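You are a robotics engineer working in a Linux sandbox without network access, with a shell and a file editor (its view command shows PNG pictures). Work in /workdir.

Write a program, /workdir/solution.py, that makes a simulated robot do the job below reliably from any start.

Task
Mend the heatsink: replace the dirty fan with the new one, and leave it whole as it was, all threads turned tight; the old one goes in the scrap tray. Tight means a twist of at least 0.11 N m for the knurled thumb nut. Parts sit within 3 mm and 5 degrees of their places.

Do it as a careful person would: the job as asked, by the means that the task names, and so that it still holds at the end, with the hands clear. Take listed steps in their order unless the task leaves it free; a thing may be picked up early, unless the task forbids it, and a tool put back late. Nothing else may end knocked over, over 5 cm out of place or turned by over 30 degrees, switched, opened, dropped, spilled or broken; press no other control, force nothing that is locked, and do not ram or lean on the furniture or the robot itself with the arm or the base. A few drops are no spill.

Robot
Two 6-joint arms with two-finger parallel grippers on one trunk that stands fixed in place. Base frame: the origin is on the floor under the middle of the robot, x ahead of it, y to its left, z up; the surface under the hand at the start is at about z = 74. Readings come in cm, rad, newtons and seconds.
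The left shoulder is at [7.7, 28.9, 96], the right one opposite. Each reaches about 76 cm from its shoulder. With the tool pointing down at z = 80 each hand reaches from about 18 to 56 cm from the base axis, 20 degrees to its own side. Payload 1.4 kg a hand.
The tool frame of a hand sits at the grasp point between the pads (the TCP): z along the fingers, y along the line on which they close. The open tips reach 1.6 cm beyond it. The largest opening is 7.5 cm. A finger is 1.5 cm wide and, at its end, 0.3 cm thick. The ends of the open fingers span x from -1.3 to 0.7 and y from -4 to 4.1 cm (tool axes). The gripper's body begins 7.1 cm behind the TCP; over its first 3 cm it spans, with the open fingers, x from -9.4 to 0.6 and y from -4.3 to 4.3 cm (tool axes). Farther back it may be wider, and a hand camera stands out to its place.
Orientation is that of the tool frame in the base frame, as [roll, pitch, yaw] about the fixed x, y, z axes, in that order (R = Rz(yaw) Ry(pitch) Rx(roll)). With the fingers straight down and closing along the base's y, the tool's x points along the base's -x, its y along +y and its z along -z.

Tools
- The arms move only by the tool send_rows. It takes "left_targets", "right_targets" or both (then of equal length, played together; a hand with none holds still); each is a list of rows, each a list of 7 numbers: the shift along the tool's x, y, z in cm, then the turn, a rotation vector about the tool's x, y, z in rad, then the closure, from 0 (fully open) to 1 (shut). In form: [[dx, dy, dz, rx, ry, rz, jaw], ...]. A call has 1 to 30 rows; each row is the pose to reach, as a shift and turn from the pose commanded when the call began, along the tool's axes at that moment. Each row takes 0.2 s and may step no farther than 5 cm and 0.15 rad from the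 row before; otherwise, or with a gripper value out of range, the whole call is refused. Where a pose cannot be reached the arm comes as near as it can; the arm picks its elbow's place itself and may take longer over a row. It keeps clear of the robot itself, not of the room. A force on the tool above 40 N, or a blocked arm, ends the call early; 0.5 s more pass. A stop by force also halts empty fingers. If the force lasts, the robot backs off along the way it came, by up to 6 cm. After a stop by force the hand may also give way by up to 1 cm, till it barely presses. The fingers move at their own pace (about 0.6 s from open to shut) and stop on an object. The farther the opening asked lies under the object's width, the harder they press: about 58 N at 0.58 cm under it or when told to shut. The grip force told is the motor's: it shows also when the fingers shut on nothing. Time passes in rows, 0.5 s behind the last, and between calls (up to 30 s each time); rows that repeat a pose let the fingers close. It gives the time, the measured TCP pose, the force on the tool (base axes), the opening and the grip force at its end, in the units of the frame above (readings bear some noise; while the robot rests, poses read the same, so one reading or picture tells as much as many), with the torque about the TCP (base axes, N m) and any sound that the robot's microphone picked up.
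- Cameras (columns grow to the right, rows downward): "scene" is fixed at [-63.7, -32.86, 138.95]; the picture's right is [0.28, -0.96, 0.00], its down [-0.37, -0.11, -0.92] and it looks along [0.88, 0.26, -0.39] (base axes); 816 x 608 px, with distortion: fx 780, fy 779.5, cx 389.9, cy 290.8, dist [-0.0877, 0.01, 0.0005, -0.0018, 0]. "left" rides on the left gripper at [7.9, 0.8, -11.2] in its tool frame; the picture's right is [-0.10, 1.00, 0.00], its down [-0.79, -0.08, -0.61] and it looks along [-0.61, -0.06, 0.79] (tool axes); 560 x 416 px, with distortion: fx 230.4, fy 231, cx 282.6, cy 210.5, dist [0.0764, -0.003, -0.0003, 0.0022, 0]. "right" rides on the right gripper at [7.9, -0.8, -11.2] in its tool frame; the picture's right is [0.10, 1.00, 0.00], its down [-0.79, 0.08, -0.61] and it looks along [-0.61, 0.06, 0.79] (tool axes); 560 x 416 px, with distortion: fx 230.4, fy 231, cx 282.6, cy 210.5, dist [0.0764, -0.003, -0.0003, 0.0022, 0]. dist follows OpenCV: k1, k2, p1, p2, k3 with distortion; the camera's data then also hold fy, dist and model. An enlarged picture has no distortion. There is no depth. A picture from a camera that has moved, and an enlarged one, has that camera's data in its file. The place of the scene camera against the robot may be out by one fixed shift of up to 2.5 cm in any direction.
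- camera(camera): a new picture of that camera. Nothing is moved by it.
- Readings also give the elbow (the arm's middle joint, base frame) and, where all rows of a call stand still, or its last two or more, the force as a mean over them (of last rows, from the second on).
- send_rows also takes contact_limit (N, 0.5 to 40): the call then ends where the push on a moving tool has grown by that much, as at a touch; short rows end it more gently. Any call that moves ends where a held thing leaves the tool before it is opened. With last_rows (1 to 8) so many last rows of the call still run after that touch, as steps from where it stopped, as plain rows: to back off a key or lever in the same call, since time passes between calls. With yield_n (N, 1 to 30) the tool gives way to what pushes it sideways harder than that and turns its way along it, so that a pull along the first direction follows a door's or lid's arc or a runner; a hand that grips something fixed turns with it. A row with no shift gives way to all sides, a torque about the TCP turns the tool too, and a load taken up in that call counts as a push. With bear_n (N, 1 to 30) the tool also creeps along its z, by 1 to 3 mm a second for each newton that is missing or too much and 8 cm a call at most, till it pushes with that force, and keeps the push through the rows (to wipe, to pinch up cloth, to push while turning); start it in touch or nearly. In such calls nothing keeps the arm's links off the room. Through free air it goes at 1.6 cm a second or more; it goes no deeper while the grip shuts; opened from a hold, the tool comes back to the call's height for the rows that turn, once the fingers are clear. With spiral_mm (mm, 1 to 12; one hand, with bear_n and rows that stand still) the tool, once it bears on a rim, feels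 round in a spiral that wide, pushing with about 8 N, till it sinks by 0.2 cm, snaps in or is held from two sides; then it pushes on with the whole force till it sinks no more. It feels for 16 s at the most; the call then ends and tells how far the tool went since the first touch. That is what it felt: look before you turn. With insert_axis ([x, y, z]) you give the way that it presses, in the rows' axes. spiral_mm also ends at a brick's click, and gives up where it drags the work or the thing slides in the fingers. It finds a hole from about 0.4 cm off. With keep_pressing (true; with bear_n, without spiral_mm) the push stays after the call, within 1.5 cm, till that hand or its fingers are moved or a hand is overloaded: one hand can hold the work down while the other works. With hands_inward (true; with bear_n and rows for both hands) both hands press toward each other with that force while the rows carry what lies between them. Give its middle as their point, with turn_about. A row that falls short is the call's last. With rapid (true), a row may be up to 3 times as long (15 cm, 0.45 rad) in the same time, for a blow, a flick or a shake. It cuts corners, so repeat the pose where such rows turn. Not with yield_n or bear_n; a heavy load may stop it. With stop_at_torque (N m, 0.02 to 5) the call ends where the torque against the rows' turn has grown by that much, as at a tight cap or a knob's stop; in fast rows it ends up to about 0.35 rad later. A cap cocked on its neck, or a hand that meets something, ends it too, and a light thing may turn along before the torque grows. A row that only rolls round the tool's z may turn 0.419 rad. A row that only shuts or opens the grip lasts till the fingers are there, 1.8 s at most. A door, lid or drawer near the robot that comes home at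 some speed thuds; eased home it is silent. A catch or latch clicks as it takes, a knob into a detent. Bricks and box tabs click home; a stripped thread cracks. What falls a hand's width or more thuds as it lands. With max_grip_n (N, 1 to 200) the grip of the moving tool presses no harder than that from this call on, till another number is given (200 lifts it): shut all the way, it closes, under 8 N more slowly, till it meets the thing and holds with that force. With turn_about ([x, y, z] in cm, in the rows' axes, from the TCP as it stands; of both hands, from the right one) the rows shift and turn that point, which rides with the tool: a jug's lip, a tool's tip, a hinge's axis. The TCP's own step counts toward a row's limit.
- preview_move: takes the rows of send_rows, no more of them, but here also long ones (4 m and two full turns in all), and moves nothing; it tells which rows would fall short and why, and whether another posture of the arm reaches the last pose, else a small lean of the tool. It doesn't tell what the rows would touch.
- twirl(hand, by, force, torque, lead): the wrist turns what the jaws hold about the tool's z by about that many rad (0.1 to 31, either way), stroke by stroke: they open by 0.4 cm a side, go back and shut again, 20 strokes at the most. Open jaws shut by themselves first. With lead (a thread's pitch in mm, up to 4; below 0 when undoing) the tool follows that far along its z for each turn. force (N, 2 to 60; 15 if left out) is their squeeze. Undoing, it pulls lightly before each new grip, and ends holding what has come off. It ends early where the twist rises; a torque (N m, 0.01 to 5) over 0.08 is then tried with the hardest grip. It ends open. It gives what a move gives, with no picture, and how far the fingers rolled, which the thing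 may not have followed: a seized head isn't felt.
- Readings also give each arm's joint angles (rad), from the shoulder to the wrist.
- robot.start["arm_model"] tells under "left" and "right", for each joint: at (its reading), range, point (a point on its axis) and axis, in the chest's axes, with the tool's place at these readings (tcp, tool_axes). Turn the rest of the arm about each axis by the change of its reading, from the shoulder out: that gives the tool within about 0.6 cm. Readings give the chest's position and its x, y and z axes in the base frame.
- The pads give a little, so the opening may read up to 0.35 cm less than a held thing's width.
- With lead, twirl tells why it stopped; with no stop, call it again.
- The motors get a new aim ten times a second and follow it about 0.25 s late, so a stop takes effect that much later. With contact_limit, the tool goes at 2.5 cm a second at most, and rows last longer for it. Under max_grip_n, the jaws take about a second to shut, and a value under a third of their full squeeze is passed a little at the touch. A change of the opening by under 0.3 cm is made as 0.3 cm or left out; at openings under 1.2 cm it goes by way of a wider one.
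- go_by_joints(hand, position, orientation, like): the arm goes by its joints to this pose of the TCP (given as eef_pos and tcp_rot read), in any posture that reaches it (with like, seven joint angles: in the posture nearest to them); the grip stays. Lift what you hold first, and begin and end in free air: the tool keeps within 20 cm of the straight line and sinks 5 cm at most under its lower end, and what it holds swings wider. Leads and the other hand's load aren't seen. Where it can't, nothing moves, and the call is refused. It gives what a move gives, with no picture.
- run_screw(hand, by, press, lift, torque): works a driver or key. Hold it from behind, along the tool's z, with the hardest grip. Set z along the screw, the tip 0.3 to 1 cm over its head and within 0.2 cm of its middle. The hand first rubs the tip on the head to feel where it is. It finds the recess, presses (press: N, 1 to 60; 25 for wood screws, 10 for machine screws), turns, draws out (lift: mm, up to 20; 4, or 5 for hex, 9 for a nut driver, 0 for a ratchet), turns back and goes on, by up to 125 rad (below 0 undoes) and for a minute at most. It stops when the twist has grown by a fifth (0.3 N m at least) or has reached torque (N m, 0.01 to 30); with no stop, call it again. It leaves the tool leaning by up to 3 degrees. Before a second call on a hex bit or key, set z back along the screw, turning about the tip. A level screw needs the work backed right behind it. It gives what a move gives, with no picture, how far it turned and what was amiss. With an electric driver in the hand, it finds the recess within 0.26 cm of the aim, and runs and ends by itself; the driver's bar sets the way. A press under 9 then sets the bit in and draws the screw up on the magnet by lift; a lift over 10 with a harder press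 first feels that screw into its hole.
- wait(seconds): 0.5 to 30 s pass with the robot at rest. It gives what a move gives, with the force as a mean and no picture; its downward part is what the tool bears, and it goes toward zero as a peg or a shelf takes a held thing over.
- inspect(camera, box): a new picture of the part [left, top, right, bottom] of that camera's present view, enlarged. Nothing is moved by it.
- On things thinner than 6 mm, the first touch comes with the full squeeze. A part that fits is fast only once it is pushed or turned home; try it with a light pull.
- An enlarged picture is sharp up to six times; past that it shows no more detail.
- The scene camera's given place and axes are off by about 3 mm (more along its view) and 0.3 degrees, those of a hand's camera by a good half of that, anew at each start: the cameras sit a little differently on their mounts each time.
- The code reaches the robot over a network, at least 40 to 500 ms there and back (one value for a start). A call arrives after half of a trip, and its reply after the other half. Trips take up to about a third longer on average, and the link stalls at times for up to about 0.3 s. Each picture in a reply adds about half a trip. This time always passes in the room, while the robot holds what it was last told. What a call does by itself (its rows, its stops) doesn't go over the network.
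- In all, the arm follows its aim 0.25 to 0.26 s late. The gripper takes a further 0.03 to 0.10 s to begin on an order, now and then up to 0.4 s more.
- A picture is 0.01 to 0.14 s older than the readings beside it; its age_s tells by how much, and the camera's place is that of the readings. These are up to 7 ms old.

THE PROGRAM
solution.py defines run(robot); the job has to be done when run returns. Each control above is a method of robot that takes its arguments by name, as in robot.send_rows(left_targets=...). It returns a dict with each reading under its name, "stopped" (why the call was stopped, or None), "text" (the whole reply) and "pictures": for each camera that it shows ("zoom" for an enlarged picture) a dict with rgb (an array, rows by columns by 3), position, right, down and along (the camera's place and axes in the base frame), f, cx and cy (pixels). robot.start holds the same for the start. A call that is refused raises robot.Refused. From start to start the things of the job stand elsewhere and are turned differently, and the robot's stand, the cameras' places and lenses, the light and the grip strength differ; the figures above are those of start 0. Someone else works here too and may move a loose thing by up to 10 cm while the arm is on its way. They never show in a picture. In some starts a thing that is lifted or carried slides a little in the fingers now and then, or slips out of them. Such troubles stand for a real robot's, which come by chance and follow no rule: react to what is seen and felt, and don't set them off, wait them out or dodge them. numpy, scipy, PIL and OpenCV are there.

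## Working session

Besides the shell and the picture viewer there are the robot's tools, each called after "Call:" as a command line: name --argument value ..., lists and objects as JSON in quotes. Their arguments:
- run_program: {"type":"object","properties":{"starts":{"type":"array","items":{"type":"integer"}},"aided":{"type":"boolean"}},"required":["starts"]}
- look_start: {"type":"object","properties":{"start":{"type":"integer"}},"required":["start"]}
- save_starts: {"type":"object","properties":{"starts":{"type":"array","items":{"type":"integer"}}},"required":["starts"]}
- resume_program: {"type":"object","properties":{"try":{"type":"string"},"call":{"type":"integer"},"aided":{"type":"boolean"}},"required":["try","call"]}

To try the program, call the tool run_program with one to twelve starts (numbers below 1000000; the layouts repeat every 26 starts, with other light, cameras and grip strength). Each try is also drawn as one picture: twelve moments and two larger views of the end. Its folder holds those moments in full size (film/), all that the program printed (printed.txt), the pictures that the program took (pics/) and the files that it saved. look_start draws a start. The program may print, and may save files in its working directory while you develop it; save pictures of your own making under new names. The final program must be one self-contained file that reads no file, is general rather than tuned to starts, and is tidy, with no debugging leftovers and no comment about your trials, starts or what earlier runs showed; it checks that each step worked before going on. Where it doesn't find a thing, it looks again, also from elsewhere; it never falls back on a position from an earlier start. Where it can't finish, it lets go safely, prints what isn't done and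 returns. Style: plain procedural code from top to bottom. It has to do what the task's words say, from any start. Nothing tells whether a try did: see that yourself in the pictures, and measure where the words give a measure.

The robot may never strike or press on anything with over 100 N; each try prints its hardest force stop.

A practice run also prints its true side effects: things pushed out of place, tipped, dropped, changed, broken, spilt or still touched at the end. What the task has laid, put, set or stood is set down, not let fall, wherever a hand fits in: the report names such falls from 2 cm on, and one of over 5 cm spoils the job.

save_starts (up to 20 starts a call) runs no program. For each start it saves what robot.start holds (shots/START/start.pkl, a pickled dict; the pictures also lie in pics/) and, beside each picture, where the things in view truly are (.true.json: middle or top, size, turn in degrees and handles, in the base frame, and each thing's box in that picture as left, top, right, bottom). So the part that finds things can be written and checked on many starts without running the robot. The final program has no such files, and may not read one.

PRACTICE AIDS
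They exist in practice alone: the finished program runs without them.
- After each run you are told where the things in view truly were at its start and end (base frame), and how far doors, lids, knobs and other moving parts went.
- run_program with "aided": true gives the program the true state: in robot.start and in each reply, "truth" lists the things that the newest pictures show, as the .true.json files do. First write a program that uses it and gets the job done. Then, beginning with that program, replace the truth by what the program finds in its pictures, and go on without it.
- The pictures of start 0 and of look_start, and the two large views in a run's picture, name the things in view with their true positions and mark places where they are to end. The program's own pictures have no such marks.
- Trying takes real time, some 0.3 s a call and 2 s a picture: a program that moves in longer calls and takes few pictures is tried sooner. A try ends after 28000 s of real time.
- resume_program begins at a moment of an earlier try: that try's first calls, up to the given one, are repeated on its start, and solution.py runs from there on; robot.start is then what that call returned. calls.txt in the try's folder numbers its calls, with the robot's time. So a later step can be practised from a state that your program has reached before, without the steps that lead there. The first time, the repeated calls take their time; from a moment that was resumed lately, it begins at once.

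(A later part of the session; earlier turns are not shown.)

```bash
cd /workdir; cat src/g_nuts.py src/h_job.py; cat final.py
```

```text
# ---------------------------------------------------------------- the thumb nuts
# A nut is turned in strokes of the whole hand, which leans so that the wrist stays over the stud.
# A stroke runs from a swing (in degrees) to one side of the arm's bearing to as much on the other.

SWINGS = (100, 85, 70, 55, 40)
PITCH = 0.07
FREE_RISE = 0.42
TIGHT = 0.11


def nut_seat(name, rise=0.0):
    return pose(p=(*STUDS[name], SEAT['nut'] + rise))


def nut_grip(arm, name, rise, turn):
    point = app(place_of('sink') @ nut_seat(name, rise), (0, 0, GRASP['nut'][0]))
    return pinch(point, bearing(arm, point) + turn, NUT_TILT)


def nut_arm(name):
    """The arm that turns a nut on its stud most easily, ready for work, and its swing."""
    def cost(arm, span):
        return sum(effort(arm, nut_grip(arm, name, 0, a), 3.6, ('sink',), 3) for a in (-span, 0, span)) - span / 5

    use(min(((S[hand], span) for hand in HANDS for span in SWINGS), key=lambda item: cost(*item))[0])
    return min(((S[hand], span) for hand in HANDS for span in SWINGS if S[hand]['trained']),
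               key=lambda item: cost(*item))


def swing(arm, name, rise, a, b):
    turns = np.linspace(a, b, int(abs(b - a) / 7.8) + 2)[1:]
    return [aim(arm, nut_grip(arm, name, rise, turn)) for turn in turns]


def nut_rise(arm, name, raw, guess):
    """How far the nut stands above its seat, from where the line of sight to it passes the stud."""
    seat = place_of('sink') @ nut_seat(name)
    seen = sight_of(arm, name, up(seat, guess), (0.3, 0.3, 0.05, 0.003, 0.003, 0.001), 0.6, raw)
    if seen is not None:
        eye, top = app(inv(seat), [S['picture']['camera'][:3, 3], app(seen, (0, 0, 1.5))])
        ray = top - eye
        nearest = eye - ray * (eye[:2] @ ray[:2]) / (ray[:2] @ ray[:2])
        DBG['rise'] = nearest - [0, 0, 1.5]
        if norm(nearest[:2]) < 0.25 and -0.3 < nearest[2] - 1.5 < FREE_RISE + 0.3:
            return nearest[2] - 1.5
    S['things'][name]['sure'] = False
    raise RuntimeError('the %s does not show on its stud' % name)


def reach_nut(arm, name, rise, turn):
    """Lowers the open fingers round the nut on its stud; gives how far it stands above its seat."""
    send(arm, [aim(arm, nut_grip(arm, name, rise + z, turn)) for z in (1.0, 0.6, 0.3, 0.1, 0.1)])
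    rise = nut_rise(arm, name, see_sink(arm), rise)
    remember(name, place_of('sink') @ nut_seat(name, rise), mounted=True)
    settle(arm, nut_grip(arm, name, rise, turn), 0.13)
    return rise


def grip_nut(arm, name, force):
    jaws(arm, 0, force)
    if not holds(arm, name):
        raise RuntimeError('the fingers did not close on the %s' % name)


def bear_on_nut(arm, name, turn, depth):
    """Bears on the nut in the fingers, lest the heatsink turn with it; gives the rise that keeps up the push."""
    low = where(arm)[2, 3] - nut_grip(arm, name, 0, turn)[2, 3] - depth
    move(arm, nut_grip(arm, name, low, turn))
    return low


def swing_back(arm, name, rise, a, b):
    jaws(arm, GRASP['nut'][1])
    send(arm, [aim(arm, nut_grip(arm, name, rise + z, a)) for z in (0.7, 1.4)] + swing(arm, name, rise + 1.4, a, b))


def come_to_nut(name, side):
    """Brings a hand over a nut on its stud, swung to one side; gives the arm, its swing and the nut's rise."""
    arm, span = nut_arm(name)
    travel(arm, nut_grip(arm, name, 2.8, side * span), GRASP['nut'][1])
    return arm, span, nut_rise(arm, name, see_sink(arm), S['things'][name]['pose'][2, 3] - SEAT['nut'])


def height_over_sink(arm):
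    sight = sink_in(arm, snap_sink(arm))
    return app(inv(sight[0]) @ where(arm), (0, 0, 0))[2] if sight else np.nan


def comes_away(arm, raised):
    """Whether the hand, with its fingers shut on a nut, follows a light pull up to the raised pose."""
    low = height_over_sink(arm)
    move(arm, raised, 0.2)
    gain = height_over_sink(arm) - low
    DBG['lift'](gain)
    return gain > 0.35


def unscrew(name):
    """Turns a nut off its stud and keeps it in the hand."""
    arm, span, rise = come_to_nut(name, -1)
    for stroke in range(2000 // span):
        rise = reach_nut(arm, name, rise, -span)
        DBG['stroke'](rise)
        held = inv(where(arm)) @ place_of(name)
        loose = stroke > 0 and rise > 0.07
        grip_nut(arm, name, 30 if loose else 200)
        send(arm, swing(arm, name, rise - 0.25 if loose else bear_on_nut(arm, name, -span, 0.55), -span, span))
        rise += PITCH * span / 180
        if rise > FREE_RISE - 0.1:
            if comes_away(arm, nut_grip(arm, name, rise + 0.9, span)):
                break
            move(arm, nut_grip(arm, name, rise - 0.2, span), 0.3)
        swing_back(arm, name, rise, span, -span)
    else:
        raise RuntimeError('the %s does not come off' % name)
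    held[1, 3] = 0
    arm.update(load=name, held=held)
    move(arm, nut_grip(arm, name, 2.0, span), 0.3)
    remember(name, where(arm) @ held)
    see_sink(arm)


def take_off_nut(name):
    find('sink')
    find(name)
    if S['things'][name]['mounted']:
        unscrew(name)
    stand(name)


def start_nut(name):
    """Sets a nut on its stud, gives it a first stroke under a light push and tries it with a light pull."""
    def facing_to(turn):
        """The nut on its seat, turned so that the hand stands turn degrees from the arm's bearing."""
        tool = place_of('sink') @ nut_seat(name) @ inv(arm['held'])
        return nut_seat(name) @ spin(bearing(arm, tool[:3, 3]) + turn - heading(arm, tool))

    def reached(turn):
        return effort(arm, place_of('sink') @ facing_to(turn) @ inv(arm['held']), 3.6, ('sink',), 2) < 30

    arm, _ = fetch(name, 'sink', [(0, nut_seat(name) @ spin(a)) for a in range(0, 360, 45)])
    first = next((a for a in range(80, -41, -15) if reached(a)), 0)
    last = next((a for a in range(first, -100, -15) if not reached(a - 15)), -100)
    goal = facing_to(first)
    thread_on(arm, goal, 0.65, 0.11)
    pivot = place_of('sink') @ up(goal, FREE_RISE - 0.5)
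    stroke = [pivot @ spin(-a) @ inv(arm['held']) for a in np.linspace(0, first - last, 25)]
    send(arm, [aim(arm, T) for T in stroke[1:]])
    DBG['peck'](load_on_sink(arm), goal)
    if comes_away(arm, up(stroke[-1], 1.35)):
        raise RuntimeError('the %s has not taken the thread' % name)
    move(arm, up(stroke[-1], 0.3), 0.3)
    let_go(arm, place_of('sink') @ nut_seat(name, FREE_RISE - PITCH / 2), mounted=True)


def run_down(arm, name, span, rise):
    """Turns a nut down to its seat with a grip that slips before it strains the thread; None if it will not go."""
    heights, step = [], PITCH * span / 180
    while len(heights) < 3 or heights[-3] - heights[-1] > 1.4 * step or heights[-1] > 0.14:
        if len(heights) > 6 and heights[-7] - heights[-1] < step:
            return None
        rise = reach_nut(arm, name, rise, span)
        heights.append(rise)
        grip_nut(arm, name, 15)
        send(arm, swing(arm, name, rise - (0.5 if rise > 0.3 else 0.1), span, -span))
        DBG['stroke'](rise)
        swing_back(arm, name, rise, -span, span)
    return rise


def twist_at_rest(arm):
    """The wrist's twist about the vertical, as a mean of four readings."""
    return np.mean([call('wait', seconds=0.5)[arm['name'] + '_torque'][2] for _ in range(4)])


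def regrip(arm, name, rise, a, b, depth):
    """Swings the open hand from a to b, takes the nut with the hardest grip and bears on it."""
    swing_back(arm, name, rise, a, b)
    reach_nut(arm, name, rise, b)
    grip_nut(arm, name, 200)
    return bear_on_nut(arm, name, b, depth)


def tighten(arm, name, span, rise, slack):
    """Eases a seated nut back by slack degrees, turns it home in small steps and tells whether it came tight:
    the twist has to grow evenly, by well over what is asked for. A sudden rise is only a catch on the guard."""
    for back in range(slack, 0, -2 * span):
        start = max(span - back, -span)
        send(arm, swing(arm, name, regrip(arm, name, rise, span, start, 0.55), start, span))
    twists, turn, tight = [], span, False
    while 6 * len(twists) < slack + 500:
        if not twists or turn - 6 < -span:
            low, turn = regrip(arm, name, rise, turn, span, 0.25), span
        turn -= 6
        move(arm, nut_grip(arm, name, low, turn))
        twists.append(twist_at_rest(arm))
        DBG['step twist'](arm, name, turn, twists[-1])
        if len(twists) > 8:
            *before, now = twists[-5:] - np.median(twists[1:8])
            sudden = now > max(before[1:]) + 0.08
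            if sudden or now > 1.4 * TIGHT:
                tight = not sudden and np.mean(before) > 0.6 * TIGHT
                break
    DBG['twist'](np.median(twists[1:8]), tight)
    swing_back(arm, name, rise, turn, span)
    return tight


def put_on_nut(name):
    find('sink')
    find_upright(name)
    if needs_new_grip(name):
        stand(name)
    if not S['things'][name]['mounted']:
        start_nut(name)
    arm, span, rise = come_to_nut(name, 1)
    rise = run_down(arm, name, span, rise)
    if rise is None:
        unscrew(name)
        raise RuntimeError('the %s does not run down' % name)
    if not any(tighten(arm, name, span, rise, slack) for slack in (130, 250, 370)):
        raise RuntimeError('the %s does not come tight' % name)


# ---------------------------------------------------------------- the job

def recover():
    """After a mishap: notes a load that has gone, opens empty hands, and takes the hands back and up a little."""
    call('wait', seconds=0.5)
    for arm in (S[hand] for hand in HANDS):
        name = arm['load']
        if name and not holds(arm, name):
            remember(name, where(arm) @ arm['held'])
            S['things'][name]['sure'], arm['load'] = False, None
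        if not arm['load'] and arm['width'] == 0:
            jaws(arm, min(7.5, arm['opening'] + 2))
        if arm['way_back']:
            send(arm, [arm['way_back'].pop()], 0.6)
        if where(arm)[2, 3] < TABLE + 15:
            lift(arm)


def attempt(step, *arguments):
    S['left']['barred'], S['right']['barred'] = [], []
    for tries in range(10):
        S['tries'] = tries
        try:
            if tries:
                recover()
            return step(*arguments)
        except RuntimeError as trouble:
            if tries == 9 or 'nowhere' in str(trouble) and tries > 1:
                raise
            DBG['mishap']()
            print('Trying again:', trouble)


def note_stack():
    for name in ('dirty fan', 'filter', 'guard', *STUDS):
        S['things'][name] = dict(pose=pose(p=(*STUDS.get(name, (0, 0)), SEAT[kind_of(name)])), mounted=True, sure=True)
    survey(['sink', 'rest', 'tray', 'new fan'])
    chart_clutter()


def withdraw(arm):
    """Sets down whatever the hand still holds and takes the hand out of the way."""
    try:
        attempt(recover)
        if arm['load']:
            attempt(stand, arm['load'])
        attempt(park, arm)
    except (RuntimeError, S['robot'].Refused) as trouble:
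        print('The %s hand could not withdraw: %s.' % (arm['name'], trouble))


def run(robot):
    setup(robot)
    steps = [('find the things', note_stack),
             ('take off the first nut', take_off_nut, 'first nut'),
             ('take off the second nut', take_off_nut, 'second nut'),
             ('lay the guard aside', set_aside, 'guard', (0, 4, 1.0)),
             ('lay the filter aside', set_aside, 'filter', (0, -4, 1.2)),
             ('scrap the dirty fan', scrap, 'dirty fan'),
             ('mount the new fan', mount, 'new fan'),
             ('mount the filter', mount, 'filter'),
             ('mount the guard', mount, 'guard'),
             ('tighten the first nut', put_on_nut, 'first nut'),
             ('tighten the second nut', put_on_nut, 'second nut')]
    del steps[:DBG.get('skip', 0)]
    try:
        while steps:
            DBG['step'](steps[0][0])
            attempt(*steps[0][1:])
            steps.pop(0)
    except (RuntimeError, robot.Refused) as trouble:
        print('Giving up: %s. Not done: %s.' % (trouble, ', '.join(step[0] for step in steps)))
    for hand in HANDS:
        withdraw(S[hand])
import glob,re,ast,collections
s=''.join(open(f).read() for f in sorted(glob.glob('/workdir/src/[a-h]_*.py')))
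s='\n'.join(l for l in s.split('\n') if not re.match(r'\s*(DBG|del steps\[:DBG)',l))
assert 'DBG' not in s
open('/workdir/solution.py','w').write(s)
t=ast.parse(s)
loads=collections.Counter(n.id for n in ast.walk(t) if isinstance(n,ast.Name) and isinstance(n.ctx,ast.Load))
for n in t.body:
    names=[n.name] if isinstance(n,ast.FunctionDef) else [x.id for x in ast.walk(n) if isinstance(x,ast.Name) and isinstance(x.ctx,ast.Store)]
    for k in names:
        if not loads[k] and k not in('run','_'): print('unused global',k)
    if isinstance(n,ast.FunctionDef):
        ld={x.id for x in ast.walk(n) if isinstance(x,ast.Name) and isinstance(x.ctx,ast.Load)}
        st={x.id for x in ast.walk(n) if isinstance(x,ast.Name) and isinstance(x.ctx,ast.Store)}|{x.arg for x in ast.walk(n) if isinstance(x,ast.arg)}
        if st-ld-{'_'}: print('unused in',n.name,st-ld-{'_'})
L=s.split('\n'); print(len(L),'lines;',sum(len(l)>120 for l in L),'over 120')
```

```bash
cd /workdir; python3 final.py; wc solution.py; python3 -c "import ast;ast.parse(open('solution.py').read())"; head -30 solution.py; grep -n "DBG\|pickle\|open(" solution.py
```

```text
1877 lines; 0 over 120
 1876 11956 86160 solution.py
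"""Replaces the dirty fan of a heatsink.

The hand cameras find the things by fitting their outlines to the pictures. The two thumb nuts, the guard,
the filter and the dirty fan come off; the fan goes in the scrap tray; the new fan and the other parts go
on, and the nuts are turned tight. Every step is checked by sight or feel, and a step that fails raises
RuntimeError and is tried again from what the cameras then show.

Lengths are in cm; poses are 4 x 4 matrices.
"""
import cv2
import numpy as np
from scipy.spatial.transform import Rotation

rad = np.radians
TABLE = 74.0
# The arms stand on a shelf that overhangs the table.
SHELF_FRONT, SHELF_UNDERSIDE, SHELF_TOP = 16, TABLE + 6, TABLE + 12
HANDS = ('left', 'right')
SQUARE = (0, 90, 180, 270)
# The map of the table is a square of cells.
MAP_MIDDLE, MAP_RADIUS, MAP_CELL = np.array([42, 0, TABLE]), 34, 0.5
MAP_PLACES = MAP_MIDDLE + np.moveaxis(np.mgrid[-68:69, -68:69, 0:1][..., 0], 0, -1) * MAP_CELL
# What is known of the arms and the things.
S = {}


# ---------------------------------------------------------------- poses

def pose(R=np.eye(3), p=(0, 0, 0)):
    T = np.eye(4)
```

```bash
cd /workdir; cp solution.py old/final_ctx16.py
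```

```text
(no output)
```

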